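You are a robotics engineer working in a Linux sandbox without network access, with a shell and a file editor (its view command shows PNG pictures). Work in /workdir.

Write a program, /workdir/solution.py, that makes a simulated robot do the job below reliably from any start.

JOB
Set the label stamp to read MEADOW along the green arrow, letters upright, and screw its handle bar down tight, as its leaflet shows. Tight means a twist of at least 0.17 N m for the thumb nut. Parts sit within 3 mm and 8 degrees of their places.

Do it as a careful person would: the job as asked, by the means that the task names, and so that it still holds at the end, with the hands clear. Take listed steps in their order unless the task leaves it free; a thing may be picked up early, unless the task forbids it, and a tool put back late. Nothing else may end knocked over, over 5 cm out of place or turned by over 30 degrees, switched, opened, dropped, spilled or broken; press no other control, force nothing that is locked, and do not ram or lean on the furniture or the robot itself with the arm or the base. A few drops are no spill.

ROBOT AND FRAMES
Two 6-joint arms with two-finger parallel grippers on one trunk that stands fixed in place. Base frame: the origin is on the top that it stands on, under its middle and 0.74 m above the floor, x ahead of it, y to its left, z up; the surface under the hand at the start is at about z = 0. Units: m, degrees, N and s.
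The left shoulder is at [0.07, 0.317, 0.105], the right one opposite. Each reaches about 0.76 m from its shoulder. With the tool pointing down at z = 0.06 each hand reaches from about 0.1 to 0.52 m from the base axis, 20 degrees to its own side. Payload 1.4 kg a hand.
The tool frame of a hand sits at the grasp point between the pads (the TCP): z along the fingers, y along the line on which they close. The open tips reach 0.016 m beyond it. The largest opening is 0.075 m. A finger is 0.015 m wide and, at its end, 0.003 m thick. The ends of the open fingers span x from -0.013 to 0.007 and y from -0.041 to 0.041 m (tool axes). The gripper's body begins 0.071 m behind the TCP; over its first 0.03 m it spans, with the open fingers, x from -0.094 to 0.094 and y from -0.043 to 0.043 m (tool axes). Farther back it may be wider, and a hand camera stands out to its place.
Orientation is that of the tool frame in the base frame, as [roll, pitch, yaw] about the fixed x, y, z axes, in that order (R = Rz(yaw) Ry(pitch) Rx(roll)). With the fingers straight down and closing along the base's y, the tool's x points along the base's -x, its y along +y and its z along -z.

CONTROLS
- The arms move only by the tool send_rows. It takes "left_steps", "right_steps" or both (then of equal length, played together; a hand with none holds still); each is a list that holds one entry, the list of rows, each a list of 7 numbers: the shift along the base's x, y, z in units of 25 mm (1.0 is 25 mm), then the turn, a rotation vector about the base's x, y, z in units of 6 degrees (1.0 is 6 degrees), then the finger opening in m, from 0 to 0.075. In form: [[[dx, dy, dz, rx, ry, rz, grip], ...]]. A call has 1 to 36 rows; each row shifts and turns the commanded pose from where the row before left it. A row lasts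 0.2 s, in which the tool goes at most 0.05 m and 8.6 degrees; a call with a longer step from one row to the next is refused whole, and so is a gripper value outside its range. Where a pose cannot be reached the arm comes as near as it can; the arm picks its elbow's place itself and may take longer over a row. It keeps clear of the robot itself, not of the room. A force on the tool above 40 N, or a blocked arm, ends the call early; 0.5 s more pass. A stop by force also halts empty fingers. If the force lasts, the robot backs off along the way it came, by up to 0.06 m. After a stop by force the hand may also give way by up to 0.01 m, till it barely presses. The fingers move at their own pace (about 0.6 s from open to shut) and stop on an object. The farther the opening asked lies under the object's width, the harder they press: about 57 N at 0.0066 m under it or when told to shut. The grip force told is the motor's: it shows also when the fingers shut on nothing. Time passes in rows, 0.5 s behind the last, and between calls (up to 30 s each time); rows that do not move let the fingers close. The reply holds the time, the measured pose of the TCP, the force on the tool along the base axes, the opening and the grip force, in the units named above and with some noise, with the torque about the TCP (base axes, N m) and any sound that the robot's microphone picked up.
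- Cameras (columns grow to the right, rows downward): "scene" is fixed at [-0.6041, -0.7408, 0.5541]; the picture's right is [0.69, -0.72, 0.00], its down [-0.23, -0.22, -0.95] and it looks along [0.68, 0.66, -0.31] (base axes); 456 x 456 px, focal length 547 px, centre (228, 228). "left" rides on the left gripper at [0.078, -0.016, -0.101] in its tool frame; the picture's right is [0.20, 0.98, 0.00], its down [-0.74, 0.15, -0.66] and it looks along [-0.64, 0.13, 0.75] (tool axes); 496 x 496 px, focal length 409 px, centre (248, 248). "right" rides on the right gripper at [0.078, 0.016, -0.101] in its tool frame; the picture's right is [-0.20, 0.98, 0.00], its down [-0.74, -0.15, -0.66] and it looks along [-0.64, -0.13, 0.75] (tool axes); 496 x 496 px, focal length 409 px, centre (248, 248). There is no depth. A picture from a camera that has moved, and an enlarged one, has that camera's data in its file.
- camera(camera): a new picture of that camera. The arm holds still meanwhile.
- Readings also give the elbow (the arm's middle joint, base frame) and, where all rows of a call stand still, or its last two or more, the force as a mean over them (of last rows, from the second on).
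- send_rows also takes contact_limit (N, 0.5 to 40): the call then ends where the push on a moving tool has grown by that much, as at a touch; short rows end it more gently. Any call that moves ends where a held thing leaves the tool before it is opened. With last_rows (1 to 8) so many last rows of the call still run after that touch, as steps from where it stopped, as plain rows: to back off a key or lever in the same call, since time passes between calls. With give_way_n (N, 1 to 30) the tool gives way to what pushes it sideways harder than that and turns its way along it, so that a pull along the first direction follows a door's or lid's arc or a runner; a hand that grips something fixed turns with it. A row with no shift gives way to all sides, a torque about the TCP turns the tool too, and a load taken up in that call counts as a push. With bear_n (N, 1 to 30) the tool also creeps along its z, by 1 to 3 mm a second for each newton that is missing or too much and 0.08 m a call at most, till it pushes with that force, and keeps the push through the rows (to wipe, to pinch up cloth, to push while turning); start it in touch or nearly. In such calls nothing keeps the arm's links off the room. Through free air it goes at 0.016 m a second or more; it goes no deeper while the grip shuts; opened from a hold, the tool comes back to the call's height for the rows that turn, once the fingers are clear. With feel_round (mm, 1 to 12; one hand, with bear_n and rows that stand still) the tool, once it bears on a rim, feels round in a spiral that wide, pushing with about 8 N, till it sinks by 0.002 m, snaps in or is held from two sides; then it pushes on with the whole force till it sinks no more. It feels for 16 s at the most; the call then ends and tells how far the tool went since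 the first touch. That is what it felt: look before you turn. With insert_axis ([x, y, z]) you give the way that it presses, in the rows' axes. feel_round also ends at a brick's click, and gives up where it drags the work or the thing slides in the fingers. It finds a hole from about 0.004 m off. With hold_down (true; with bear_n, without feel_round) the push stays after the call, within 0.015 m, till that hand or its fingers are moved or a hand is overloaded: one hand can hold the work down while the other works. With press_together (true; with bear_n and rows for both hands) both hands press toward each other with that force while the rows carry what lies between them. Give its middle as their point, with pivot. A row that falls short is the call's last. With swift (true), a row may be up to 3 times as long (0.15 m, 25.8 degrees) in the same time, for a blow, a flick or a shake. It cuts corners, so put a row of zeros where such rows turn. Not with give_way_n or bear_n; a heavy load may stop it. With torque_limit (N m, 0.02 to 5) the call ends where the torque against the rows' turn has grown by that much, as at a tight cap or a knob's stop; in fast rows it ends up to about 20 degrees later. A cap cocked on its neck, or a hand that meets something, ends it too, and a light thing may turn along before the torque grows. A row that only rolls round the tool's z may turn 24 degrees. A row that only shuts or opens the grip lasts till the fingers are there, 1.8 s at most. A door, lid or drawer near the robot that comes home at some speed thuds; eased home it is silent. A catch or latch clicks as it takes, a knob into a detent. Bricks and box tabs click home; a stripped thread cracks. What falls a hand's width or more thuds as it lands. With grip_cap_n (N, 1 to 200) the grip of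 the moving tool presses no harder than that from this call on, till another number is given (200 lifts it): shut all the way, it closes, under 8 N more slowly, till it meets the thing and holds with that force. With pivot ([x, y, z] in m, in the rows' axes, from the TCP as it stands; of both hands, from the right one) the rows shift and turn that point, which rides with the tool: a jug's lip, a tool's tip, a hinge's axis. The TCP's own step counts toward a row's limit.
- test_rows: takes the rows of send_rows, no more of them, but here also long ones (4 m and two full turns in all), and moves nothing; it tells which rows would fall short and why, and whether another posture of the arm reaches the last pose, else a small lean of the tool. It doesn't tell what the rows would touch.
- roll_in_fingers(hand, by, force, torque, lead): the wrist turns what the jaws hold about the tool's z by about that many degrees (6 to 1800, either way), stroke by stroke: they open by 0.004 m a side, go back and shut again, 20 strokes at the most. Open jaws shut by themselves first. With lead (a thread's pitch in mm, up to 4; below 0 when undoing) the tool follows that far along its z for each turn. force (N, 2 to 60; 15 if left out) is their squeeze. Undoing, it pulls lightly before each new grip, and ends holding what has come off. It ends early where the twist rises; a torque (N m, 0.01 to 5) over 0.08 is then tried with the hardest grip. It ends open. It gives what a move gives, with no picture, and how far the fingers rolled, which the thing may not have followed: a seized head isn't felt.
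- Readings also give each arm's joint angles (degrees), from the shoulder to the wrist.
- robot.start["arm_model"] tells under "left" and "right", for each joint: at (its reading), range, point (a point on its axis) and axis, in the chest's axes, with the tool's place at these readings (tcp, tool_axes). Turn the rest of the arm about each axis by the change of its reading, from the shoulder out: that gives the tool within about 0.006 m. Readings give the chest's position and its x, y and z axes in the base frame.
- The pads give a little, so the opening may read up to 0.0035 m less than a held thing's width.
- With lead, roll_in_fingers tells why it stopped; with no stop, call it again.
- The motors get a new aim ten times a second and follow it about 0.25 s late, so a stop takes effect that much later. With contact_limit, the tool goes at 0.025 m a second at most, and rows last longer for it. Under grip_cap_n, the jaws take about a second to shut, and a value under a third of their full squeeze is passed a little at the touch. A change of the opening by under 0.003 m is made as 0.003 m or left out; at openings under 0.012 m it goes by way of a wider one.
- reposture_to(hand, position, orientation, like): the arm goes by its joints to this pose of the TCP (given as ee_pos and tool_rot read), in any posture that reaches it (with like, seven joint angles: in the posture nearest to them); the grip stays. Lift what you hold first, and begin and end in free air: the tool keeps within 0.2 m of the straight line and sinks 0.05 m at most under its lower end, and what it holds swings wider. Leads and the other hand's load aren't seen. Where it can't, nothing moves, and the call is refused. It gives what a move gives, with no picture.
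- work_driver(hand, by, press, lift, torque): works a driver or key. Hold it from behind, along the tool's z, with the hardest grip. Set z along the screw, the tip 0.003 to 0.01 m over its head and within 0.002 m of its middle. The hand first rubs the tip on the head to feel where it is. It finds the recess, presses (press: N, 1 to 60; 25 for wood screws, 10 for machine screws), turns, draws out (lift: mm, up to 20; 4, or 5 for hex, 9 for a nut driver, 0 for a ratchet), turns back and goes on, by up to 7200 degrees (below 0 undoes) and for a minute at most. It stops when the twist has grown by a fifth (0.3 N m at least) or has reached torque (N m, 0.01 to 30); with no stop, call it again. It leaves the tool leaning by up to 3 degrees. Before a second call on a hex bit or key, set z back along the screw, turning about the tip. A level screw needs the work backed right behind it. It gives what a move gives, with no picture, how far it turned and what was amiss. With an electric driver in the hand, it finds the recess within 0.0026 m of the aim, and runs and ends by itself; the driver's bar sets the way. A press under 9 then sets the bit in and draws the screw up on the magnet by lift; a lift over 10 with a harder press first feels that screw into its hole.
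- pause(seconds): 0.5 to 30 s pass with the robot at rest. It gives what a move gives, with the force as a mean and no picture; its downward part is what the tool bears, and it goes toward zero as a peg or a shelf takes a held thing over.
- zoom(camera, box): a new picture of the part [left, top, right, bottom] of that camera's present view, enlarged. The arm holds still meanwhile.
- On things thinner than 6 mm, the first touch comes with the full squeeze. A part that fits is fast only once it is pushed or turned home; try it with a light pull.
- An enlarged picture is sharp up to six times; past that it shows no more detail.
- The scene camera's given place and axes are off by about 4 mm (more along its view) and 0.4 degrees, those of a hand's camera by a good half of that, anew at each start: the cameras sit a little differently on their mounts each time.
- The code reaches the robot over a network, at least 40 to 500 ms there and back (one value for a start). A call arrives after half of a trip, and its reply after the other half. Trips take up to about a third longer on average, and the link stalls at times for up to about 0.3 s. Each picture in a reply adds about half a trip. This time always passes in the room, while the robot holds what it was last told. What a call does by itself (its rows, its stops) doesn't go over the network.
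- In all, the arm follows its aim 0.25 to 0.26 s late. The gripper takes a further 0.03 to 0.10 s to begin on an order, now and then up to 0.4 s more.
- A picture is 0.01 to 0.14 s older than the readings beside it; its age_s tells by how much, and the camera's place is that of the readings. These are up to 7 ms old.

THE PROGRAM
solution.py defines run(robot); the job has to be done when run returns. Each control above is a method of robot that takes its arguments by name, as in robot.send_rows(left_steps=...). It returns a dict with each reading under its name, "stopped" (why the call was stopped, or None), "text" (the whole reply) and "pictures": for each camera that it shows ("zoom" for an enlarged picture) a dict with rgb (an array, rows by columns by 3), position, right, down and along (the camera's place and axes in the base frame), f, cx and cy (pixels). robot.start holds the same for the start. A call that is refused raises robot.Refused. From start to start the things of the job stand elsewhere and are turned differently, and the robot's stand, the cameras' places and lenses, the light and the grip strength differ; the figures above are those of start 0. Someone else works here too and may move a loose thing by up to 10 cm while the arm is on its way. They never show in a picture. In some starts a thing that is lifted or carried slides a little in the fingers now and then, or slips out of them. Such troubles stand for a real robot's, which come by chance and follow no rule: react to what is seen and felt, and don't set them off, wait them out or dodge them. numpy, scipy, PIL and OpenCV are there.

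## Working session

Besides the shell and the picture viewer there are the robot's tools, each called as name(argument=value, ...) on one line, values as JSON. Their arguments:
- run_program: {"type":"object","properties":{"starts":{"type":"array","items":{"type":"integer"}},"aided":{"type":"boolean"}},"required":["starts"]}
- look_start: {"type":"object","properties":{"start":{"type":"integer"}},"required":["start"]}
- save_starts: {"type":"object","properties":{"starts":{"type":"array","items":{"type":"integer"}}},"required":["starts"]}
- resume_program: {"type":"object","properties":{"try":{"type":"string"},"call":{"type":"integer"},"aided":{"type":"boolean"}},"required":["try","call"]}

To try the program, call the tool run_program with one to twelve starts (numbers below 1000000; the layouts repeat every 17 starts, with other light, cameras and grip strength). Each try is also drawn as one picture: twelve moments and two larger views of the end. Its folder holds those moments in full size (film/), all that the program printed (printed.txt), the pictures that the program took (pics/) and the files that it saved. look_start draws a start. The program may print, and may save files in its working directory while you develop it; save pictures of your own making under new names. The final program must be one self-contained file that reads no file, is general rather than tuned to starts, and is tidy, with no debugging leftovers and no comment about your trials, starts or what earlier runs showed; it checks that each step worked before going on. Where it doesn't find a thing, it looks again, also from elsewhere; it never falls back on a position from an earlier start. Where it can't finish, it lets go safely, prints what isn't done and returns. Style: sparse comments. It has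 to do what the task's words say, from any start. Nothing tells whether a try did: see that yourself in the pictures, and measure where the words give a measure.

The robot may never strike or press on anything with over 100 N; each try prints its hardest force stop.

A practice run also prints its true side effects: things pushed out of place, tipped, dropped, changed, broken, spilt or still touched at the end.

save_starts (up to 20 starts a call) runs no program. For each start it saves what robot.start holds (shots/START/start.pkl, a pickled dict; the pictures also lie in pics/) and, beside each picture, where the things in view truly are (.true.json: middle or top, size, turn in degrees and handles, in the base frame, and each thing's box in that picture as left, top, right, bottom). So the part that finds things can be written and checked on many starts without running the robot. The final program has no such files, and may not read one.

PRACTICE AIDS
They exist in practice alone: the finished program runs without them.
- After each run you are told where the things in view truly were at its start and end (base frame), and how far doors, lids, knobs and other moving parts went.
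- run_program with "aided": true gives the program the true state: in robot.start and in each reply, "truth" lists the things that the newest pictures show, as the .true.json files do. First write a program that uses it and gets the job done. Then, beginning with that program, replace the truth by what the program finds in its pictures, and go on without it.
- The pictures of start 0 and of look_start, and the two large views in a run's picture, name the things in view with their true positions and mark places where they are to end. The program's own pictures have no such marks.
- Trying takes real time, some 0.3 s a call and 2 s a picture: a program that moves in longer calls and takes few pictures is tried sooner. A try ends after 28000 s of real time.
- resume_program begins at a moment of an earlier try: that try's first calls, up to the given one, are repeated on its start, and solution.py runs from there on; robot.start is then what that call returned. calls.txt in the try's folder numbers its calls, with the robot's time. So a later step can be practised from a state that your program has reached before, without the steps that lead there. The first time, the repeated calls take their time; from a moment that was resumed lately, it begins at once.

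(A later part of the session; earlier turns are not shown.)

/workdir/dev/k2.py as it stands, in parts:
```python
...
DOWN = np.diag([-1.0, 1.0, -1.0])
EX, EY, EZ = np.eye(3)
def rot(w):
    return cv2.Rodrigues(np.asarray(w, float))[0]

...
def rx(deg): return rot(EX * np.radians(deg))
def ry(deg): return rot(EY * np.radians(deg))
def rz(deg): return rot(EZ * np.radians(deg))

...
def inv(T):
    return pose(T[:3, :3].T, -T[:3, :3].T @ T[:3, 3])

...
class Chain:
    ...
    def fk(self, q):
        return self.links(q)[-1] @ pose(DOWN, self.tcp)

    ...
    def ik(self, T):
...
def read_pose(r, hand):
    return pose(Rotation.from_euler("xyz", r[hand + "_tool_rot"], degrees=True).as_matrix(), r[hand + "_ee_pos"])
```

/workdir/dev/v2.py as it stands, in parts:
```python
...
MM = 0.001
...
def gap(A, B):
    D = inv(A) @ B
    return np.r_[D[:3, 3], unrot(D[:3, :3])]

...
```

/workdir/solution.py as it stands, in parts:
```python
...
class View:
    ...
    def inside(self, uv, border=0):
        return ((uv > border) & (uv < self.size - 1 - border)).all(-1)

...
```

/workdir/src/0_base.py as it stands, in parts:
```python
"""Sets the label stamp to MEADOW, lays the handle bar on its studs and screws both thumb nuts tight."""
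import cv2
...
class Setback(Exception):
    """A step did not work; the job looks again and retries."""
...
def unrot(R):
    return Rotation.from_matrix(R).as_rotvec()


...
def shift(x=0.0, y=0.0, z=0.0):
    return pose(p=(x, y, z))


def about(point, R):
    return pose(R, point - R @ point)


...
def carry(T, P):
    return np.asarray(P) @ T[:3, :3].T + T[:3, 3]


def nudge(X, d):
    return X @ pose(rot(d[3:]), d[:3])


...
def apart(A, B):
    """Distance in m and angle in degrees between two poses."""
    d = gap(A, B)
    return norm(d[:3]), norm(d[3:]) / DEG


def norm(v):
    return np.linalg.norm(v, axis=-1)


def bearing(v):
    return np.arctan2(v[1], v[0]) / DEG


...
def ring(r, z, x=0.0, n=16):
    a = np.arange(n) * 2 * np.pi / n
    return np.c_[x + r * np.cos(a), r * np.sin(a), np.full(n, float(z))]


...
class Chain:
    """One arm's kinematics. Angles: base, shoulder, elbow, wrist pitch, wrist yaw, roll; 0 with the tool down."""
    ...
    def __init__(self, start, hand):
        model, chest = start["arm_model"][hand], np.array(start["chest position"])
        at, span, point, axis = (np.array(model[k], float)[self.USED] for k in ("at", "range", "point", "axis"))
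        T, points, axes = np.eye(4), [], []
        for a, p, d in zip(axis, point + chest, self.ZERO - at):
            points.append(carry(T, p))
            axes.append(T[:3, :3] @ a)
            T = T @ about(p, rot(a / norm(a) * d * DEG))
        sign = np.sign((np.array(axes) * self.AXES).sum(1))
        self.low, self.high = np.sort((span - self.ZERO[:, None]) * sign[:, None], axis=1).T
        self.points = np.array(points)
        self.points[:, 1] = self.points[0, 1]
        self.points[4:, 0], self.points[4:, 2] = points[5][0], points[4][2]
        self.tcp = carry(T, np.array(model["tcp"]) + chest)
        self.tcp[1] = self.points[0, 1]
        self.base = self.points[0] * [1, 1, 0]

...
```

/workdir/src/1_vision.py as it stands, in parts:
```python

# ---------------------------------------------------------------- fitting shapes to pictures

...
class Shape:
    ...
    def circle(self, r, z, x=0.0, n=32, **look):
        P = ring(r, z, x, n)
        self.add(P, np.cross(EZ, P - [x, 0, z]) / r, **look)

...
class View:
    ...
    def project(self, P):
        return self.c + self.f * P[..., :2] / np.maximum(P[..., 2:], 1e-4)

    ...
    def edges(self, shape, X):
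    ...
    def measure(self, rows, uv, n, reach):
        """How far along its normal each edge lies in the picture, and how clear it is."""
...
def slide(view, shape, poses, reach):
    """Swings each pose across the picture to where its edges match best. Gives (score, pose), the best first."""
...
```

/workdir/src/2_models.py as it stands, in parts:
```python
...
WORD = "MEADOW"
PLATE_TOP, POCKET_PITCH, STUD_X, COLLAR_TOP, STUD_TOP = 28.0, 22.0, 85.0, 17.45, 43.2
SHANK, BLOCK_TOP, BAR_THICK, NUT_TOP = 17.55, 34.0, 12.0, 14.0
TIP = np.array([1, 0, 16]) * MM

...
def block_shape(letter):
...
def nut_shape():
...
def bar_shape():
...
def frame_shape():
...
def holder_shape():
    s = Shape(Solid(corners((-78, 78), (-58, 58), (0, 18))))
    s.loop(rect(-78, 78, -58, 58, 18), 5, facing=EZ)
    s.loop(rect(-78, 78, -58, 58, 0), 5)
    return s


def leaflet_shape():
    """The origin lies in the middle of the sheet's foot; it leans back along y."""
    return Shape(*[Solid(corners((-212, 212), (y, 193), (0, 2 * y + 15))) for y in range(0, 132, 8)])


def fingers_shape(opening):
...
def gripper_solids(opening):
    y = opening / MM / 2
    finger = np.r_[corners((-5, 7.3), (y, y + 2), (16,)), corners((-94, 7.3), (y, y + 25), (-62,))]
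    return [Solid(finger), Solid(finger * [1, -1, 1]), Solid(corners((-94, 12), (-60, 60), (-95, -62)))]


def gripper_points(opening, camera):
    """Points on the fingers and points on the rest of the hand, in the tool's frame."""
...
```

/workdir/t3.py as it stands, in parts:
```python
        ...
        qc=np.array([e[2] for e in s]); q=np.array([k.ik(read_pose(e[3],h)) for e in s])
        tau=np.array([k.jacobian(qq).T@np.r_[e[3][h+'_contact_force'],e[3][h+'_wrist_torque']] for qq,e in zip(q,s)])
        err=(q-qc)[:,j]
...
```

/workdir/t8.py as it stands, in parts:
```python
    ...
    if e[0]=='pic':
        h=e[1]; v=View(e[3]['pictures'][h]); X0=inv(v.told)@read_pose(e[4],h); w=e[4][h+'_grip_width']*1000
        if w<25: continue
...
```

View /workdir/m1.png

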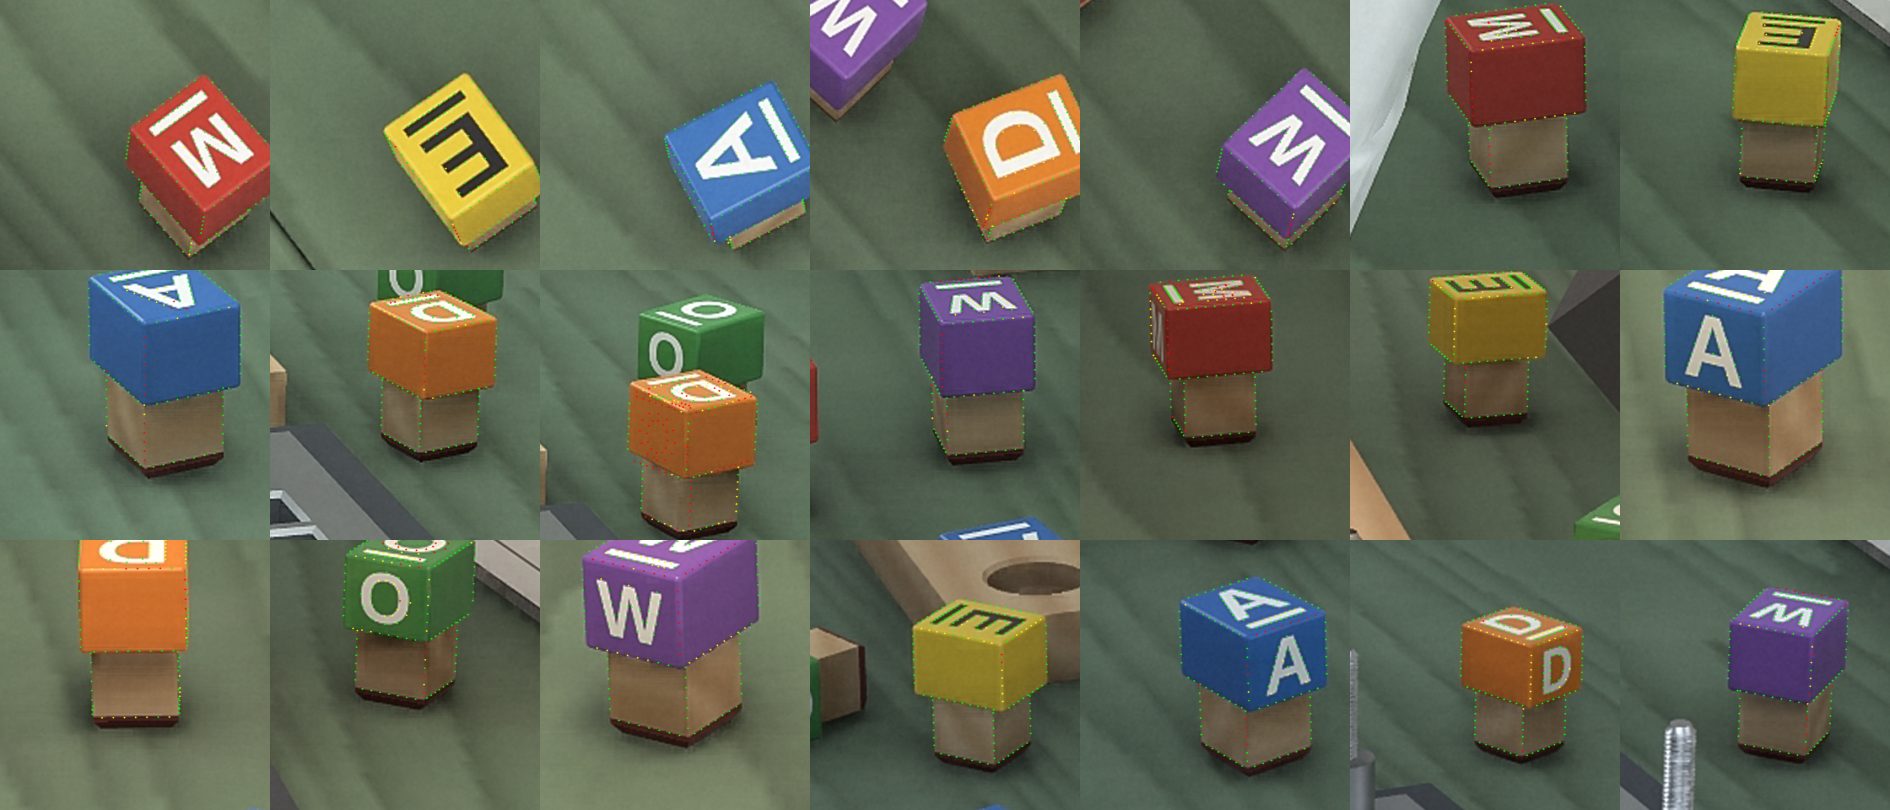

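```bash
cd /workdir/src && cat > 3_arm.py <<'EOF'

# ---------------------------------------------------------------- what is known about arms and things

class Belief:
    """A Kalman filter over the errors of both arms and the poses of the things."""

    def __init__(self):
        self.x, self.P = np.zeros(0), np.zeros((0, 0))

    def add(self, sigma):
        part = slice(len(self.x), len(self.x) + len(sigma))
        self.x, self.P = np.pad(self.x, (0, len(sigma))), np.pad(self.P, (0, len(sigma)))
        self.fade(part, 0, sigma)
        return part

    def fade(self, part, keep, sigma):
        self.x[part] *= keep
        self.P[part] *= keep
        self.P[:, part] *= keep
        self.P[part, part] += np.diag(np.square(sigma))

    def expect(self, arm, thing):
        """The thing's pose in the arm's camera, and how that depends on the state."""
        X = inv(arm.camera()) @ thing.pose
        H = np.zeros((6, len(self.x)))
        for i in np.r_[arm.part, thing.part]:
            self.x[i] += 1e-5
            H[:, i] = gap(X, inv(arm.camera()) @ thing.pose) / 1e-5
            self.x[i] -= 1e-5
        return X, H

    def surprise(self, arm, thing, seen, noise):
        X, H = self.expect(arm, thing)
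        e = gap(X, seen)
        return e @ np.linalg.solve(H @ self.P @ H.T + noise, e)

    def update(self, arm, thing, seen, noise):
        before = self.x.copy()
        for _ in range(2):
            X, H = self.expect(arm, thing)
            K = np.linalg.solve(H @ self.P @ H.T + noise, H @ self.P).T
            self.x = before + K @ (gap(X, seen) + H @ (self.x - before))
        A = np.eye(len(self.x)) - K @ H
        self.P = A @ self.P @ A.T + K @ noise @ K.T


class Thing:
    def __init__(self, belief, name, kind, shape):
        self.belief, self.name, self.kind, self.shape = belief, name, kind, shape
        self.part, self.home, self.seated = belief.add(np.ones(6)), None, False
        self.points = np.vstack([solid.points for solid in shape.solids])
        self.middle = (self.points.min(0) + self.points.max(0)) / 2
        self.radius = norm(self.points - self.middle).max()

    @property
    def known(self):
        return self.home is not None

    @property
    def pose(self):
        d = self.belief.x[self.part]
        return pose(rot(d[3:]) @ self.home[:3, :3], self.home[:3, 3] + d[:3])

    @property
    def centre(self):
        return carry(self.pose, self.middle)

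    def put(self, X, across, turn, height=0.2 * MM, tilt=0.1):
        self.home = X
        self.belief.fade(self.part, 0, [across, across, height, tilt * DEG, tilt * DEG, turn * DEG])

    def flat(self, X):
        """The nearest pose in which the thing rests on the table."""
        k = np.abs(X[2, :3]).argmax()
        up = X[:3, k] * np.sign(X[2, k])
        lean = np.cross(up, EZ)
        X = about(carry(X, self.middle), rot(lean * np.arccos(min(up[2], 1)) / (norm(lean) + 1e-12))) @ X
        return shift(z=-carry(X, self.points)[:, 2].min()) @ X


# ---------------------------------------------------------------- one arm with its hand and camera

class Arm:
    # Joint offsets, sag, play and passing errors in degrees; then the base's pose and the hand's turn.
    DOUBT = np.r_[1.0, 1.5, 1.5, 2.0, 2.0, 2.0, 0, 0.7, 0.7, 0.5, 0.5, 0, 0.15, 0.05, 0.05, 0.1, 0.1, 0.1,
                  [2 * MM] * 3, [0.2 * DEG] * 3, [0.25 * DEG] * 3, [0.15] * 6]
    WIDE = 0.075

    def __init__(self, robot, hand, belief):
        self.robot, self.hand, self.belief = robot, hand, belief
        self.chain, self.part = Chain(robot.start, hand), belief.add(self.DOUBT)
        self.side = np.sign(self.chain.base[1])
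        # How far each joint trails its aim when it moves up and when it moves down.
        self.lag = np.array([[0.42, 1.2, 0.85, 0.65, 0.85, 0.8], [-0.42, -1.45, -1.1, -0.65, -0.85, -0.8]])
        self.q, self.aim, self.slack = None, None, np.zeros(6)
        self.opening, self.load, self.hold = self.WIDE, None, None
        self.note(robot.start)
        self.told_mount = inv(self.chain.fk(self.q)) @ View(robot.start["pictures"][hand]).told
        self.mount = self.told_mount

    def note(self, reply):
        R = Rotation.from_euler("xyz", reply[self.hand + "_tool_rot"], degrees=True).as_matrix()
        self.width = reply[self.hand + "_grip_width"]
        self.moved_to(self.chain.ik(pose(R, reply[self.hand + "_ee_pos"])))
        return reply

    def moved_to(self, q):
        if self.q is not None:
            self.slack = np.clip(self.slack + (q - self.q) / 0.3, -1, 1)
            keep = np.exp(-norm(q - self.q) / 30)
            passing = slice(self.part.stop - 6, self.part.stop)
            self.belief.fade(passing, keep, self.DOUBT[-6:] * np.sqrt(1 - keep ** 2))
        self.q = q

    def bend(self, q):
        x = self.belief.x[self.part]
        upper, fore, tool = np.moveaxis(np.cumsum(q[..., 1:4], -1), -1, 0) * DEG
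        weight = np.stack([0 * tool, np.sin(upper) + 0.6 * np.cos(fore), np.cos(fore), np.sin(tool),
                           np.sin(q[..., 4] * DEG), 0 * tool], -1)
        return x[:6] + x[6:12] * weight + x[12:18] * self.slack + x[27:]

    def ends(self):
        x = self.belief.x[self.part]
        return shift(*x[18:21]) @ about(self.chain.base, rot(x[21:24])), pose(rot(x[24:27]))

    def tool(self, q=None):
        """Where the tool truly is at these readings."""
        q = self.q if q is None else q
        base, hand = self.ends()
        return base @ self.chain.fk(q + self.bend(q)) @ hand

    def joints(self, T):
        base, hand = self.ends()
        q = self.chain.ik(inv(base) @ T @ inv(hand))
        return q - self.bend(q - self.bend(q))

    def camera(self):
        return self.tool() @ self.mount

    def see(self, box=None):
        if box is None:
            view = View(self.robot.camera(camera=self.hand)["pictures"][self.hand])
        else:
            view = View(self.robot.zoom(camera=self.hand, box=box)["pictures"]["zoom"])
        self.moved_to(self.chain.ik(view.told @ inv(self.told_mount)))
        return view

    def find_mount(self):
        """Places the camera on the hand by the outline of the open fingers."""
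        view, shape, told = self.see(), fingers_shape(self.width), inv(self.told_mount)
        X = pose(told[:3, :3], slide(view, shape, [told], 22)[0][1][:3, 3])
        fit = Fit([view], shape, X, told, np.diag([3 * MM] * 3 + [0.1 * DEG] * 3) ** 2, (10, 6, 4, 3, 2))
        if fit.share > 0.75:
            self.mount = inv(fit.X)
        return fit.share > 0.75

    def take_aim(self):
        """Makes the commanded pose known again after the robot has stopped or moved by itself."""
        self.aim = np.clip(self.q, self.chain.low + 1, self.chain.high - 1)
        T = self.chain.fk(self.aim)
        angles = Rotation.from_matrix(T[:3, :3]).as_euler("xyz", degrees=True)
        self.note(self.robot.reposture_to(hand=self.hand, position=T[:3, 3].tolist(), orientation=angles.tolist()))

    def send(self, aims, **options):
        if self.aim is None:
            self.take_aim()
        rows, A = [], self.chain.fk(self.aim)
        for aim in aims:
            self.aim = np.clip(aim, self.chain.low + 0.3, self.chain.high - 0.3)
            B = self.chain.fk(self.aim)
            step = np.r_[(B - A)[:3, 3] / 0.025, unrot(B[:3, :3] @ A[:3, :3].T) / DEG / 6]
            n = int(max(norm(step[:3]) / 1.9, norm(step[3:]) / 1.4)) + 1
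            rows += [(step / n).tolist() + [self.opening]] * n
            A = B
        for i in range(0, len(rows), 36):
            reply = self.note(self.robot.send_rows(**{self.hand + "_steps": [rows[i:i + 36]]}, **options))
            if reply["stopped"]:
                self.aim = None
                raise Setback(f"the {self.hand} arm stopped: {reply['stopped']}")

    def follow(self, path, pace=0.04, press=False):
        """Goes along a path of joint angles, aiming ahead of each joint by its friction."""
        path = np.vstack([self.q, path])
        steps = [apart(self.chain.fk(a), self.chain.fk(b)) for a, b in zip(path, path[1:])]
        cost = np.c_[np.array(steps) / [pace, 200 * pace], np.abs(np.diff(path, axis=0)) / (200 * pace)].max(1)
        cost = np.r_[0, np.cumsum(cost + 1e-6)]
        t = np.linspace(0, 1, int(1.4 * cost[-1]) + 2)[1:]
        t = cost[-1] * (t - 0.4 * np.sin(2 * np.pi * t) / (2 * np.pi))
        aims, at, way = [], self.q, np.zeros(6)
        for q in np.array([np.interp(t, cost, column) for column in path.T]).T:
            moves = np.abs(q - at) > 0.04
            way, at = np.where(moves, np.sign(q - at), way), np.where(moves, q, at)
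            aims.append(at + (way > 0) * self.lag[0] + (way < 0) * self.lag[1])
        far = np.abs(path[-1] - self.q) > 1.0
        self.send(aims + [aims[-1]] * 2 + ([] if press else [path[-1]]))
        if not press:
            short = np.clip(path[-1] - self.q, -0.5, 0.5)
            self.lag += 0.15 * short * far * np.array([way > 0, way < 0])

    def line(self, T, start=None):
        A = self.tool() if start is None else start
        turn, (length, angle) = unrot(T[:3, :3] @ A[:3, :3].T), apart(A, T)
        t = np.linspace(0, 1, int(max(length / 0.005, angle / 3)) + 2)[1:]
        path = self.joints(np.array([pose(rot(turn * u) @ A[:3, :3], A[:3, 3] + u * (T - A)[:3, 3]) for u in t]))
        if self.chain.margin(path).min() < -1:
            raise Setback(f"the {self.hand} arm cannot reach")
        return path

    def rise(self, T, height):
        """A path straight up from T, leaning the tool outward only as far as the wrist needs."""
        axis = np.cross(T[:3, 3] - self.chain.base, EZ)
        leans = np.array([about(T[:3, 3], rot(axis / norm(axis) * a * DEG)) @ T for a in np.arange(0, 50, 0.5)])
        path = []
        for z in np.linspace(0, height, int(height / 0.008) + 2)[1:]:
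            q = self.joints(shift(z=z) @ leans)
            margin = np.minimum(self.chain.margin(q), 2.5)
            if margin.max() < 0:
                break
            path.append(q[margin.argmax()])
        return path or [self.joints(T)]

    def miss(self, T, point, q):
        now = self.tool(q)
        return np.r_[carry(T, point) - carry(now, point), unrot(T[:3, :3] @ now[:3, :3].T)]

    def settle(self, T, point, within, above=0.0, tries=7):
        """Fine moves till the point of the tool is on its place in T, or will be once the shoulder sinks by `above`.

        The shoulder and the elbow stick and jump, so they are only used for larger errors. True if nothing had to move.
        """
        for attempt in range(tries):
            e = self.miss(T, point, self.q)
            J = np.array([e - self.miss(T, point, self.q + d) for d in np.eye(6) * 0.1]).T / 0.1
            sink = e[2] / J[2, 1]
            coarse = abs(e[2] + above) > 2.5 * MM
            if above:
                e = self.miss(T, point, self.q + np.eye(6)[1] * sink)
            coarse |= norm(e[3:5]) > 2.2 * DEG
            if not coarse and norm(e[:2]) < within and abs(e[5]) < 0.5 * DEG + within / 0.1:
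                return attempt == 0
            if coarse:
                dq = self.joints(T) - self.q + np.eye(6)[1] * above / J[2, 1]
            else:
                weight = np.array([1 / MM, 1 / MM, 0.2 / MM, 0.15 / DEG, 0.15 / DEG, 1 / DEG])
                A = np.vstack([J * weight[:, None], np.diag([0.1, 0.01 if above else 99, 99, 0.1, 0.1, 0.1])])
                dq = np.linalg.lstsq(A, np.r_[e * weight, np.zeros(6)], rcond=None)[0] * [1, 0, 0, 1, 1, 1]
            if self.chain.margin(self.q + dq) < -1:
                raise Setback(f"the {self.hand} arm cannot reach")
            self.follow([self.q + dq], 0.008)
        return False

    def grip(self, opening, **options):
        self.opening = float(opening)
        self.send([self.q if self.aim is None else self.aim] * 2, **options)

EOF
cat > 4_plan.py <<'EOF'

# ---------------------------------------------------------------- grasps and room

class Grasps:
    """Tool poses in a part's frame: the jaws close along a level axis, about which the tool leans."""

    def __init__(self, headings, leans, tip_at, width, final, force, slides=(0,)):
        options = [(h, a, s) for h in headings for a in leans for s in slides]
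        self.poses = []
        for heading, lean, aside in options:
            R = rz(heading) @ ry(-lean) @ DOWN
            self.poses.append(pose(R, tip_at(R[:, 2], lean) * MM + R[:, 0] * aside * MM - R @ TIP))
        self.poses, self.force = np.array(self.poses), force
        self.width = np.array([width(h) for h, a, s in options]) * MM
        self.cost = np.array([0.2 * abs(s) for h, a, s in options])
        self.final = np.array([final(h, a, s) for h, a, s in options])


GRASPS = {
    "block": Grasps((0, 90, 180, 270), range(-180, 180, 10), lambda z, a: 25.8 * EZ + 2 * z, lambda h: 20 if h % 180 else 24,
                    lambda h, a, s: h % 180 == 0 and -10 <= a <= 30 and (s > 0) == (h == 180 and a < 20), 30, (0, 3)),
    "bar": Grasps(range(0, 360, 15), range(0, 40, 10), lambda z, a: 48 * EZ + 9 * z, lambda h: 30,
                  lambda h, a, s: 60 <= h % 180 <= 120, 45),
    "nut": Grasps(range(0, 360, 15), range(-180, 180, 10), lambda z, a: 9 * EZ + (5 - 2.5 * norm(z[:2])) * z - (a == 0) * np.r_[0, 0, 0],
                  lambda h: 24, lambda h, a, s: a == 0, 30),
}
PLAY = 0.018


class Ground:
    """Heights of all that stands on the table, as they are and grown sideways by a few margins."""
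    CELL, CORNER, SIZE = 0.002, np.array([-0.3, -0.9]), np.array([650, 900])

    def __init__(self, bodies):
        height = np.zeros(self.SIZE, np.float32)
        for P in sorted(bodies, key=lambda P: P[:, 2].max()):
            outline = cv2.convexHull(np.int32((P[:, 1::-1] - self.CORNER[::-1]) / self.CELL * 16))
            cv2.fillConvexPoly(height, outline, float(P[:, 2].max()), shift=4)
        self.grown = {m: cv2.dilate(height, cv2.getStructuringElement(cv2.MORPH_ELLIPSE, (m + 1, m + 1)))
                      for m in (2, 6, 10, 20)}

    def room(self, T, points, margin):
        """For each pose in T, the least height of the points over the grown ground."""
        P = np.float32(points) @ np.float32(T[..., :3, :3]).swapaxes(-1, -2) + np.float32(T[..., None, :3, 3])
        cell = np.clip(np.int32((P[..., :2] - np.float32(self.CORNER)) / self.CELL + 0.5), 0, self.SIZE - 1)
        return (P[..., 2] - self.grown[margin][cell[..., 0], cell[..., 1]]).min(-1)

    def hand_cost(self, T, opening, camera):
        fingers, body = gripper_points(opening, camera)
        tight = (self.room(T, fingers, 2) > 1 * MM) & (self.room(T, body, 6) > 4 * MM)
        cost = 3.0 * (self.room(T, fingers, 6) < 1 * MM) + 4.0 * (self.room(T, body, 10) < 8 * MM)
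        return np.where(tight, cost + 1.5 * (self.room(T, body, 20) < 15 * MM), np.inf)


def grasp_costs(arms, grasps, poses, ground, lift):
    """What each grasp costs with the part at each pose: an array by pose, arm and grasp; inf where it is impossible."""
    up = poses[:, 2, :3] @ grasps.poses[:, :3, 1:3].transpose(2, 1, 0)
    i, k = np.nonzero((np.abs(up[0]) < 0.2) & (up[1] < -0.5))
    T = poses[i] @ grasps.poses[k]
    lean = np.arccos(np.clip(-T[:, 2, 2], -1, 1)) / DEG
    costs = np.full((len(poses), len(arms), len(grasps.poses)), np.inf)
    for a, arm in enumerate(arms):
        q = arm.joints(T)
        margin = np.minimum(arm.chain.margin(q), arm.chain.margin(arm.joints(shift(z=lift) @ T)))
        for width in np.unique(grasps.width):
            ok = np.flatnonzero((margin > 2.5) & (grasps.width[k] == width))
            for part in np.array_split(ok, len(ok) // 2000 + 1):
                cost = ground.hand_cost(T[part], width + PLAY, arm.mount[:3, 3])
                cost += (lean[part] / 18) ** 2 + 4 / margin[part] + np.maximum(q[part, 1] - 55, 0) / 15
                costs[i[part], a, k[part]] = cost + grasps.cost[k[part]]
    return costs

EOF
```

```text
(no output)
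```

```bash
cd /workdir/src && sed -i 's/TIP = np.array(\[1, 0, 16\]) \* MM/TIP = 16 * MM * EZ/' 2_models.py && sed -i 's/ - (a == 0) \* np.r_\[0, 0, 0\],/,/' 4_plan.py && cat > 5_world.py <<'EOF'

# ---------------------------------------------------------------- looking and moving among the things

class Bench:
    def __init__(self, robot):
        self.robot, self.belief = robot, Belief()
        self.arms = [Arm(robot, hand, self.belief) for hand in ("left", "right")]
        self.frame = Thing(self.belief, "frame", "frame", frame_shape())
        self.holder = Thing(self.belief, "letter holder", "holder", holder_shape())
        self.leaflet = Thing(self.belief, "leaflet", "leaflet", leaflet_shape())
        self.blocks = [Thing(self.belief, "letter " + c, "block", block_shape(c)) for c in WORD]
        self.bar = Thing(self.belief, "handle bar", "bar", bar_shape())
        self.nuts = [Thing(self.belief, "thumb nut", "nut", nut_shape()) for _ in range(2)]
        self.parts = [*self.blocks, self.bar, *self.nuts]
        self.things = [self.frame, self.holder, self.leaflet, *self.parts]

    def standing(self, *but):
        return [t for t in self.things if t.known and t not in but and all(t is not arm.load for arm in self.arms)]

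    def ground(self, *but):
        bodies = [carry(t.pose, solid.points) for t in self.standing(*but) for solid in t.shape.solids]
        bodies += [ring(r, z) * MM for r, z in ((47, 45), (36, 85), (20, 600))]
        bodies += [ring(38, 400) * MM + arm.chain.base for arm in self.arms]
        return Ground(bodies)

    def screen(self, arm, views, thing=None, centre=None):
        """Tells the views what may hide the thing."""
        camera, tool = inv(arm.camera()), inv(arm.mount)
        blockers = [(solid, tool, 1.5 * MM) for solid in gripper_solids(arm.width)]
        if arm.load and arm.load is not thing:
            blockers += [(solid, tool @ arm.hold, 1.5 * MM) for solid in arm.load.shape.solids]
        for other in self.standing(thing, self.leaflet) if centre is not None else ():
            if norm(other.centre - centre) < other.radius + thing.radius + 0.06:
                blockers += [(solid, camera @ other.pose, 0.7 * MM) for solid in other.shape.solids]
        for view in views:
            view.blockers = blockers

    def close_up(self, arm, view, P, radius):
        """An enlarged picture of a ball round the point P in the camera."""
        half = np.clip(view.f * radius / P[2], 42, view.size.min() / 2)
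        u, v = np.clip(view.project(P), half, view.size - half)
        return arm.see([int(u - half), int(v - half), int(u + half), int(v + half)])

    def sight(self, arm, thing, views, drift=0.0):
        """Finds the thing near where it is thought to be, and learns from it. It may have shifted by `drift`."""
        self.screen(arm, views, thing, thing.centre)
        X, H = self.belief.expect(arm, thing)
        loose = H[:, thing.part] * drift * np.array([1, 1, 0, 0, 0, 0.5 / thing.radius])
        spread = H @ self.belief.P @ H.T * 4 + loose @ loose.T + np.diag([0.5 * MM] * 3 + [0.3 * DEG] * 3) ** 2
        reach = 3 + 1.5 * np.sqrt(np.linalg.eigvalsh(spread[:3, :3])[-1]) * views[0].f / carry(X, thing.middle)[2]
        doubt = min(np.sqrt(spread[3:, 3:].trace()) / DEG, 30) if thing.kind != "nut" else 0
        step = 0.1 / thing.radius
        upright, middle = X[:3, :3] @ thing.pose[2, :3], carry(X, thing.middle)
        turns = np.arange(-(doubt // step), doubt // step + 1) * step * DEG
        starts = slide(views[0], thing.shape, [about(middle, rot(upright * a)) @ X for a in turns], reach)
        fits = [Fit(views, thing.shape, Y, X, spread) for Y in [X] + [Y for _, Y in starts[:2]]]
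        return self.learn(arm, thing, max(fits, key=lambda fit: fit.share), drift > 0)

    def learn(self, arm, thing, fit, may_move):
        if fit.share < 0.68 or fit.count < 30:
            return False
        noise = np.linalg.inv(fit.info + np.diag([1 / 0.05] * 3 + [1.0] * 3) ** 2)
        seen = nudge(fit.X, noise @ fit.pull)
        if may_move and self.belief.surprise(arm, thing, seen, noise) > 22:
            thing.put(thing.flat(arm.camera() @ fit.X), 0.02, 10)
        if self.belief.surprise(arm, thing, seen, noise) > 60:
            return False
        self.belief.update(arm, thing, seen, noise)
        return True

    def check_hold(self, arm, view=None):
        """Measures how the load sits in the fingers."""
        thing, view = arm.load, view or arm.see()
        if arm.width < 0.012:
            self.dropped(arm)
        X = inv(arm.mount) @ arm.hold
        views = [view] if thing.kind == "bar" else [self.close_up(arm, view, carry(X, thing.middle), thing.radius + 0.012)]
        self.screen(arm, views, thing)
        across = arm.hold[1, :3]
        spread = np.zeros((6, 6))
        spread[:3, :3] = (5 * MM) ** 2 * (np.eye(3) - 0.97 * np.outer(across, across))
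        spread[3:, 3:] = (3 * DEG) ** 2 * (np.eye(3) + 8 * np.outer(across, across))
        fits = [Fit(views, thing.shape, X, X, spread, (9, 6, 4, 3, 2, 2))]
        if fits[0].share < 0.85:
            swings = [inv(arm.mount) @ about(TIP / 2, ry(a)) @ arm.hold for a in range(-40, 41, 5)]
            starts = slide(views[0], thing.shape, swings, 0.012 * views[0].f / 0.13)
            fits += [Fit(views, thing.shape, Y, Y, spread, (9, 6, 4, 3, 2, 2)) for _, Y in starts[:4]]
        fit = max(fits, key=lambda fit: fit.share)
        if fit.share < 0.6:
            raise Setback(f"cannot see how the {thing.name} is held")
        arm.hold = arm.mount @ fit.X

    def dropped(self, arm):
        thing = arm.load
        thing.last, thing.home, arm.load = carry(arm.tool() @ arm.hold, thing.middle), None, None
        raise Setback(f"the {thing.name} slipped out")

    def swept(self, arm):
        points = list(gripper_points(arm.width if arm.load else max(arm.width, arm.opening), arm.mount[:3, 3]))
        if arm.load:
            P = arm.load.points
            points += [carry(arm.hold, P * [u, 1, 1]) for u in np.linspace(0, 1, 1 + int(arm.load.radius / 0.012))]
        return np.vstack(points)

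    def travel(self, arm, T, final_pace=0.015):
        """Goes up, across and down to the tool pose T."""
        ground, points, here = self.ground(), self.swept(arm), arm.tool()
        for level in (0.10, 0.135, 0.17):
            up, down = (arm.rise(A, max(level - carry(A, points)[:, 2].min(), 0.001)) for A in (here, T))
            tucked = [np.r_[q[0], 0, -5, -5, 0, q[5]] for q in (up[-1], down[-1])]
            for via in ([], tucked):
                stops = [up[-1], *via, down[-1]]
                across = np.vstack([np.linspace(a, b, int(np.abs(b - a).max() / 2) + 2) for a, b in zip(stops, stops[1:])])
                poses = np.array([arm.tool(q) for q in across])
                room = np.minimum(ground.room(poses, points, 20), ground.room(poses, points, 2) - 0.01)
                low = min(carry(A, points)[:, 2].min() for A in poses)
                if room.min() > min(0.008, room[0] - 0.002, room[-1] - 0.002) and low > 0.09:
                    arm.follow([*up, *across, *down[::-1], arm.joints(T)])
                    return
        raise Setback(f"no free way for the {arm.hand} arm")

    def park(self, arm):
        q = np.array([55 * arm.side, 0, -5, -5, 0, 0])
        if np.abs(arm.q - q).max() > 5:
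            self.travel(arm, arm.tool(q))

    def use(self, arm):
        for other in self.arms:
            if other is not arm:
                self.park(other)

EOF
cat > 7_job.py <<'EOF'

# ---------------------------------------------------------------- the job

class Job(Finder):
    def spots(self, ground):
        """Free places on the table between the arms, spread out."""
        grid = np.array([shift(x, y) for x in np.arange(0.14, 0.47, 0.01) for y in np.arange(-0.3, 0.301, 0.01)])
        free = ground.room(grid, np.r_[ring(0.015, 0, n=6), ring(0.03, 0, n=10)], 6) > -1 * MM
        grid = grid[free & self.bare(grid[:, :2, 3]), :3, 3]
        spots = []
        for p in sorted(grid, key=lambda p: max(norm(p - arm.chain.base) for arm in self.arms)):
            if all(norm(p - s) > 0.045 + 0.3 * abs(p[1]) for s in spots):
                spots.append(p)
        return spots[:24]

    def plan(self, thing, goals, lift):
        """The arm and grasp to pick the thing with, and where it goes: a goal, or a stop on the table for a new grasp."""
        grasps, ground = GRASPS[thing.kind], self.ground(thing)
        here = grasp_costs(self.arms, grasps, thing.pose[None], ground, 0.012)[0] + self.shunned.get(thing, 0)
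        there = grasp_costs(self.arms, grasps, goals, self.ground(thing, *self.blocks), lift)
        there[:, :, ~grasps.final] = np.inf
        direct = here + 1.5 * there.min(0)
        stops, onward = np.zeros((0, 4, 4)), np.full((1, *here.shape), np.inf)
        if direct.min() > 9:
            rests = [thing.flat(thing.pose)]
            if thing.pose[2, 2] < 0.7:
                rests += [thing.flat(rests[0] @ pose(R)) for R in (rx(90), rx(-90), ry(90), ry(-90), rx(180))]
            rests = [shift(*-carry(X, thing.middle)[:2]) @ X for X in rests]
            turns = range(0, 360, 90 if thing.kind == "nut" and len(rests) == 1 else 30)
            stops = np.array([pose(rz(a), p) @ X for p in self.spots(ground) for a in turns for X in rests])
            outline = np.vstack([thing.points * [u, 1, 1] for u in np.linspace(0, 1, 9)])
            stops = stops[ground.room(stops, outline, 10) > -1 * MM]
            costs = grasp_costs(self.arms, grasps, stops, ground, 0.012)
            to_go = 1.5 * there.min(0)
            for _ in range(4):
                onward = costs + 6 + (costs + to_go).min((1, 2), keepdims=True)
                to_go = np.minimum(to_go, onward.min(0))
        total = np.minimum(direct, here + onward.min(0))
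        a, k = np.unravel_index(total.argmin(), total.shape)
        if np.isinf(total[a, k]):
            raise Setback(f"no grasp brings the {thing.name} to its place")
        if total[a, k] == direct[a, k]:
            return self.arms[a], k, there[:, a, k].argmin(), None
        return self.arms[a], k, None, stops[onward[:, a, k].argmin()]

    def confirm(self, arm, thing, planned):
        view = arm.see()
        if not self.sight(arm, thing, [view], 0.012):
            thing.last, thing.home = thing.centre, None
            raise Setback(f"the {thing.name} is not where it was")
        distance, angle = apart(planned, thing.pose)
        if distance > 0.012 or angle > 8:
            raise Setback(f"the {thing.name} has moved")

    def pick(self, arm, thing, k):
        grasps, planned = GRASPS[thing.kind], thing.pose
        grasp, width = grasps.poses[k], grasps.width[k]
        self.use(arm)
        arm.opening = width + PLAY
        self.travel(arm, arm.tool(arm.rise(planned @ grasp, 0.04)[-1]))
        self.confirm(arm, thing, planned)
        T = thing.pose @ grasp
        arm.follow([*arm.rise(T, 0.025)[::-1], arm.joints(T)], 0.012)
        self.confirm(arm, thing, planned)
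        arm.settle(thing.pose @ grasp, TIP / 2, 0.9 * MM)
        arm.grip(0, grip_cap_n=grasps.force)
        if not width - 0.006 < arm.width < width + 0.004:
            arm.grip(width + PLAY)
            raise Setback(f"missed the {thing.name}")
        arm.load, arm.hold, thing.seated = thing, inv(arm.tool()) @ thing.pose, False
        arm.hold[1, 3] -= carry(arm.hold, thing.middle)[1]
        arm.follow(arm.rise(arm.tool(), 0.03), 0.012)
        self.check_hold(arm)

    def release(self, arm, height=0.035):
        thing = arm.load
        thing.put(arm.tool() @ arm.hold, 3 * MM, 4, 2 * MM, 3)
        arm.load = None
        arm.grip(arm.width + 0.016)
        arm.follow(arm.rise(arm.tool(), height), 0.012)

    def set_down(self, arm, X):
        thing = arm.load
        self.travel(arm, arm.tool(arm.rise(X @ inv(arm.hold), 0.03)[-1]))
        self.check_hold(arm)
        T = X @ inv(arm.hold)
        arm.follow([*arm.rise(T, 0.02)[::-1], *arm.line(shift(z=-3 * MM) @ T, T)], 0.006, press=True)
        self.release(arm)
        thing.put(thing.flat(thing.pose), 3 * MM, 4)
        self.confirm(arm, thing, thing.pose)

    def fetch(self, thing, places, lift):
        """Gets the thing into a hand in a grasp that reaches one of the places, given in the frame."""
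        for _ in range(6):
            self.find(thing)
            arm, k, goal, stop = self.plan(thing, self.frame.pose @ places, lift)
            self.pick(arm, thing, k)
            if stop is None:
                return arm, places[goal]
            self.set_down(arm, stop)
        raise Setback(f"found no good grasp of the {thing.name}")

    def line_up(self, arm, entry, clear, within):
        """Holds the load just over its entry pose, given in the frame, so that the shoulder alone lowers it there."""
        def target():
            return self.frame.pose @ entry @ inv(arm.hold)

        self.travel(arm, arm.tool(arm.rise(target(), clear)[-1]))
        for attempt in range(5):
            view = arm.see()
            self.check_hold(arm, view)
            if not self.sight(arm, self.frame, [view]):
                raise Setback("cannot make out the frame")
            if attempt == 0:
                arm.follow(arm.line(shift(z=5 * MM) @ target()), 0.008)
            if arm.settle(target(), arm.hold[:3, 3], within * (1 + attempt / 4), 5 * MM) and attempt:
                break
        return target()

    def push(self, arm, T, depth):
        """Lowers the load from over its entry at T by depth and presses it home; gives how far short it stays."""
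        point, home = arm.hold[:3, 3], shift(z=-depth) @ T
        q = arm.q.copy()
        while arm.miss(T, point, q)[2] < min(3 * MM, depth):
            q[1] += 0.05
        path = [q, *arm.line(shift(z=-8 * MM) @ home, arm.tool(q))]
        arm.follow(path, 0.004, press=True)
        for size in (0.8, 1.5, 2.2):
            if -arm.miss(home, point, arm.q)[2] < 2 * MM:
                break
            aim, turn = arm.aim, np.linspace(0, 4 * np.pi, 17)
            arm.send([aim + size * np.array([0, 0.4, 0, np.sin(a), np.cos(a), 2 * np.sin(a / 2)]) for a in turn] + [aim])
        return -arm.miss(home, point, arm.q)[2]

    def insert(self, thing, places, depth, clear):
        arm, place = self.fetch(thing, places, depth + 0.008)
        for attempt in range(3):
            T = self.line_up(arm, shift(z=depth) @ place, clear, 0.5 * MM)
            if self.push(arm, T, depth) < 4 * MM:
                break
            arm.follow(arm.rise(arm.tool(), 0.025), 0.008)
        self.release(arm, 0.03)
        thing.put(self.frame.pose @ place, 1 * MM, 2, 2 * MM, 2)
        thing.seated = self.sight(arm, thing, [arm.see()]) and apart(thing.pose, self.frame.pose @ place)[0] < 2 * MM

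    def set_letter(self, i):
        place = shift((i - 2.5) * POCKET_PITCH * MM, 0, -SHANK * MM)
        self.insert(self.blocks[i], place[None], SHANK * MM, 0.022)

    def set_bar(self):
        places = np.array([pose(rz(a), COLLAR_TOP * MM * EZ) for a in (0, 180)])
        self.insert(self.bar, places, (STUD_TOP - COLLAR_TOP) * MM, 0.015)

EOF
cd /workdir && cat > dev/hooks.py <<'EOF'

# ======== dev hooks
import pickle, time, traceback
np.set_printoptions(linewidth=200, suppress=True, precision=2)
LOG=[]; NPIC=[0]; RB=[None]
def slim(r):
    r=dict(r); r.pop('arm_model',None)
    if r.get('pictures'): r['pictures']={k:{**p,'rgb':cv2.imencode('.png',np.asarray(p['rgb']))[1]} for k,p in r['pictures'].items()}
    return r
class Proxy:
    def __init__(s,r): s._r=r; s.start=r.start; s.Refused=r.Refused; s.n=0; s.t=0; s.truth=r.start.get('truth'); s.last=r.start; RB[0]=s
    def __getattr__(s,name):
        f=getattr(s._r,name)
        def call(**k):
            r=f(**k); s.n+=1; s.t=r.get('t',s.t); s.last=r
            if r.get('pictures'): NPIC[0]+=1; s.truth=r.get('truth')
            LOG.append(('call',s.n,name,k,slim(r)))
            if r.get('stopped'): say('STOPPED',name,r['stopped'])
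            return r
        return call
def say(*a): print(f'[{RB[0].n} {RB[0].t:.0f}s]',*a)
def dump(): pickle.dump((RB[0].start,LOG),open('log.pkl','wb'))
def g6(d): return np.r_[d[:3]/MM,d[3:]/DEG]
def draw(v,items,s=2):
    im=cv2.resize(v.rgb[...,::-1],None,fx=s,fy=s,interpolation=cv2.INTER_CUBIC)
    for sh,X in items:
        rows,uv,n=v.edges(sh,X)
        if not len(rows): continue
        d,st=v.measure(rows,uv,n,2)
        for u,a,b in zip(uv,d,st):
            col=(0,255,0) if b>.3 and abs(a)<.6 else (0,255,255) if b>.3 and abs(a)<1.2 else (0,0,255)
            cv2.circle(im,tuple(np.int32(((u+.5)*s-.5)*16)),20,col,-1,cv2.LINE_AA,4)
    return im
_fit=Fit.__init__
def _f(s,views,shape,*a,**k): s.views,s.shape=views,shape; _fit(s,views,shape,*a,**k); FITS.append(s); del FITS[:-8]
FITS=[]; Fit.__init__=_f
def snap(fit,tag): cv2.imwrite(f'd{RB[0].n:04d}_{tag}.jpg',draw(fit.views[-1],[(fit.shape,fit.X)]),[cv2.IMWRITE_JPEG_QUALITY,80])
VERB=1
def wrap_(cls,name,after=None,before=None):
    if not hasattr(cls,name): return
    f=getattr(cls,name)
    def g(s,*a,**k):
        st=before(s,*a,**k) if before else None
        r=f(s,*a,**k)
        if after: after(s,r,st,*a,**k)
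        return r
    setattr(cls,name,g)
def _lb(s,arm,thing,fit,*a):
    X,H=s.belief.expect(arm,thing); return g6(gap(X,fit.X))
def _la(s,r,st,arm,thing,fit,*a):
    LOG.append(('learn',RB[0].n,arm.hand,thing.name,s.things.index(thing),arm.q.copy(),arm.slack.copy(),fit.X,getattr(fit,'info',None),fit.share,r,arm.mount,thing.pose if thing.known else None,arm.width))
    say('see',arm.hand[0],thing.name,'ok' if r else 'FAIL',f'{fit.share:.2f} n{fit.count:.0f}',st.round(1)); snap(fit,thing.name.replace(' ','')+('' if r else '_FAIL'))
wrap_(Bench,'learn',_la,_lb)
def _ha(s,r,st,arm,*a):
    f=[f for f in FITS if np.allclose(arm.mount@f.X,arm.hold)][-1]
    LOG.append(('hold',RB[0].n,arm.hand,arm.load.name,f.X,f.share,arm.width,arm.mount))
    D=arm.hold@inv(st); say('hold',arm.load.name,f'{f.share:.2f} w{arm.width/MM:.1f}',((carry(arm.hold,arm.load.middle)-carry(st,arm.load.middle))/MM).round(1),(unrot(D[:3,:3])/DEG).round(1)); snap(f,'hold')
wrap_(Bench,'check_hold',_ha,lambda s,arm,*a:arm.hold.copy())
wrap_(Arm,'settle',lambda s,r,st,T,p,w,above=0,**k:say('settle',RB[0].n-st[0],'moves',st[1].round(1),'->',g6(s.miss(T,p,s.q)).round(1)),lambda s,T,p,*a,**k:(RB[0].n,g6(s.miss(T,p,s.q))))
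def _fa(s,r,st,path,*a,**k): LOG.append(('follow',RB[0].n,s.hand,st,np.array(path[-1]),s.q.copy(),a,k,s.lag.copy()))
wrap_(Arm,'follow',_fa,lambda s,*a,**k:s.q.copy())
wrap_(Job,'push',lambda s,r,st,arm,*a,**k:say('push short',round(r/MM,1),'calls',RB[0].n-st,RB[0].last.get(arm.hand+'_contact_force')),lambda s,*a,**k:RB[0].n)
def _pa(s,r,st,thing,*a,**k):
    arm,k,goal,stop=r; T=thing.pose@GRASPS[thing.kind].poses[k]
    say('PLAN',thing.name,arm.hand,'at',thing.centre.round(3),'up',thing.pose[2,:3].round(1),'head',round(bearing(-T[:3,0])),'lean',round(np.degrees(np.arcsin(-T[2,0]))),'goal' if stop is None else ('stop',stop[:2,3].round(2),stop[2,:3].round(1)),f'{time.time()-st:.1f}s')
wrap_(Job,'plan',_pa,lambda *a,**k:time.time())
_sb=Setback.__init__
def _s(s,*a): _sb(s,*a); say('SETBACK',*a)
Setback.__init__=_s
EOF
cat > src/6_find.py <<'EOF'

class Finder(Bench):
    def __init__(self, robot):
        super().__init__(robot)
        self.shunned = {}

    def bare(self, xy):
        return np.ones(len(xy), bool)

    def find(self, thing):
        if not thing.known:
            raise Setback("lost")
EOF
cat > dev/layouts.py <<'EOF'
import json,pickle,glob
import numpy as np
out={}
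for s in range(17):
    T=[]
    for f in ('scene','left','right'):
        for t in json.load(open(f'shots/{s}/pics/000_{f}.true.json'))['things']:
            if not any(u['name']==t['name'] and u['centre']==t['centre'] for u in T): T.append(t)
    out[s]=T; n=[t['name'] for t in T]
    print(s,[n.count(k) for k in('letter block','thumb nut','handle bar','stamp frame','letter holder','stamp leaflet')])
EOF
python3 dev/layouts.py; ls runs; ls runs/007_start15; head -c 1500 runs/007_start15/printed.txt
```

```text
0 [6, 2, 1, 0, 1, 0]
1 [6, 2, 1, 1, 1, 1]
2 [6, 2, 1, 1, 1, 1]
3 [6, 1, 1, 1, 1, 1]
4 [6, 2, 1, 1, 1, 1]
5 [6, 2, 1, 1, 1, 1]
6 [6, 2, 1, 1, 1, 1]
7 [6, 2, 1, 1, 1, 1]
8 [5, 2, 1, 1, 1, 1]
9 [6, 2, 1, 1, 1, 1]
10 [6, 1, 1, 1, 1, 1]
11 [6, 2, 1, 1, 1, 1]
12 [6, 2, 1, 1, 1, 1]
13 [5, 2, 1, 1, 1, 1]
14 [6, 2, 1, 1, 1, 1]
15 [6, 2, 1, 1, 1, 1]
16 [6, 2, 1, 1, 1, 1]
002_start1
003_start11
004_start11
005_start12
005_start16
005_start2
005_start5
006_start2
007_start15
008_start13
calls.txt
film
film.png
log.pkl
pics
printed.txt
solution.py
[-12.08003169  24.51905408 -11.69521933   2.30413251 -22.82960103
 -34.86796336] -4.3041325133903925
[ -2.81087842  22.84158267  -4.44952455   0.23459774 -20.13190642
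  45.59943189] -2.2345977374166672
0.075
0.06
0.0451
0.0299
0.0201
0.01
0.0
0.075
0.06
0.0451
0.0299
0.0201
0.01
0.0
```

```bash
cd /workdir && cat > dev/truth.py <<'EOF'
def from_truth(job,T):
    by=lambda n:[t for t in T if t['name']==n]
    P=lambda t,z=0:pose(rz(t['yaw']),[*t['centre'][:2],z])
    job.frame.put(P(by('stamp frame')[0],PLATE_TOP*MM),3*MM,1)
    job.holder.put(P(by('letter holder')[0]),3*MM,1)
    job.leaflet.put(P(by('stamp leaflet')[0])@shift(y=-.0965),3*MM,1)
    job.bar.put(P(by('handle bar')[0]),3*MM,1)
    for b,t in zip(job.blocks,by('letter block')): b.put(P(t),3*MM,1)
    for b,t in zip(job.nuts,by('thumb nut')): b.put(P(t),3*MM,1)
def calib(job):
    for arm in job.arms:
        say('mount',arm.find_mount(),g6(gap(arm.told_mount,arm.mount)))
    for arm in job.arms[::-1]:
        job.use(arm)
        az=bearing(job.frame.centre-arm.chain.base); d=norm((job.frame.centre-arm.chain.base)[:2])
        for da,roll,sh in ((0,0,15),(12,-45,20),(-12,45,20)):
            q=np.array([az+da,sh,-10,-15,0,roll*0.0+(-da*3)]); job.travel(arm,arm.tool(q))
            v=arm.see()
            for t in (job.frame,*job.parts):
                uv=v.project(carry(inv(arm.camera()),t.centre))
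                if v.inside(uv,30) and uv[1]<260: job.sight(arm,t,[v] if t.radius>.05 else [job.close_up(arm,v,carry(inv(arm.camera()),t.centre),.06)])
        say(arm.hand,job.belief.x[arm.part][:18])
EOF
cat > dev/x1.py <<'EOF'
def run(robot):
    robot=Proxy(robot); job=Job(robot)
    try:
        from_truth(job,robot.start['truth']); calib(job)
        for i in range(6):
            for k in range(3):
                try: job.set_letter(i); say('SEATED',i,job.blocks[i].seated); break
                except Setback: 
                    if not job.blocks[i].known or any(a.load for a in job.arms): raise
        job.set_bar(); say('SEATED bar',job.bar.seated)
    except Exception: print(traceback.format_exc())
    for a in job.arms: say(a.hand,job.belief.x[a.part],a.lag)
    dump()
EOF
cat > build.sh <<'EOF'
#!/bin/bash
cd /workdir; if [ -z "$1" ]; then cat src/[0-9]_*.py > solution.py; else cat src/[0-9]_*.py dev/hooks.py dev/truth.py dev/$1.py > solution.py; fi; python3 -m py_compile solution.py && wc -l solution.py
EOF
chmod +x build.sh; ./build.sh x1
```

```text
1193 solution.py
```

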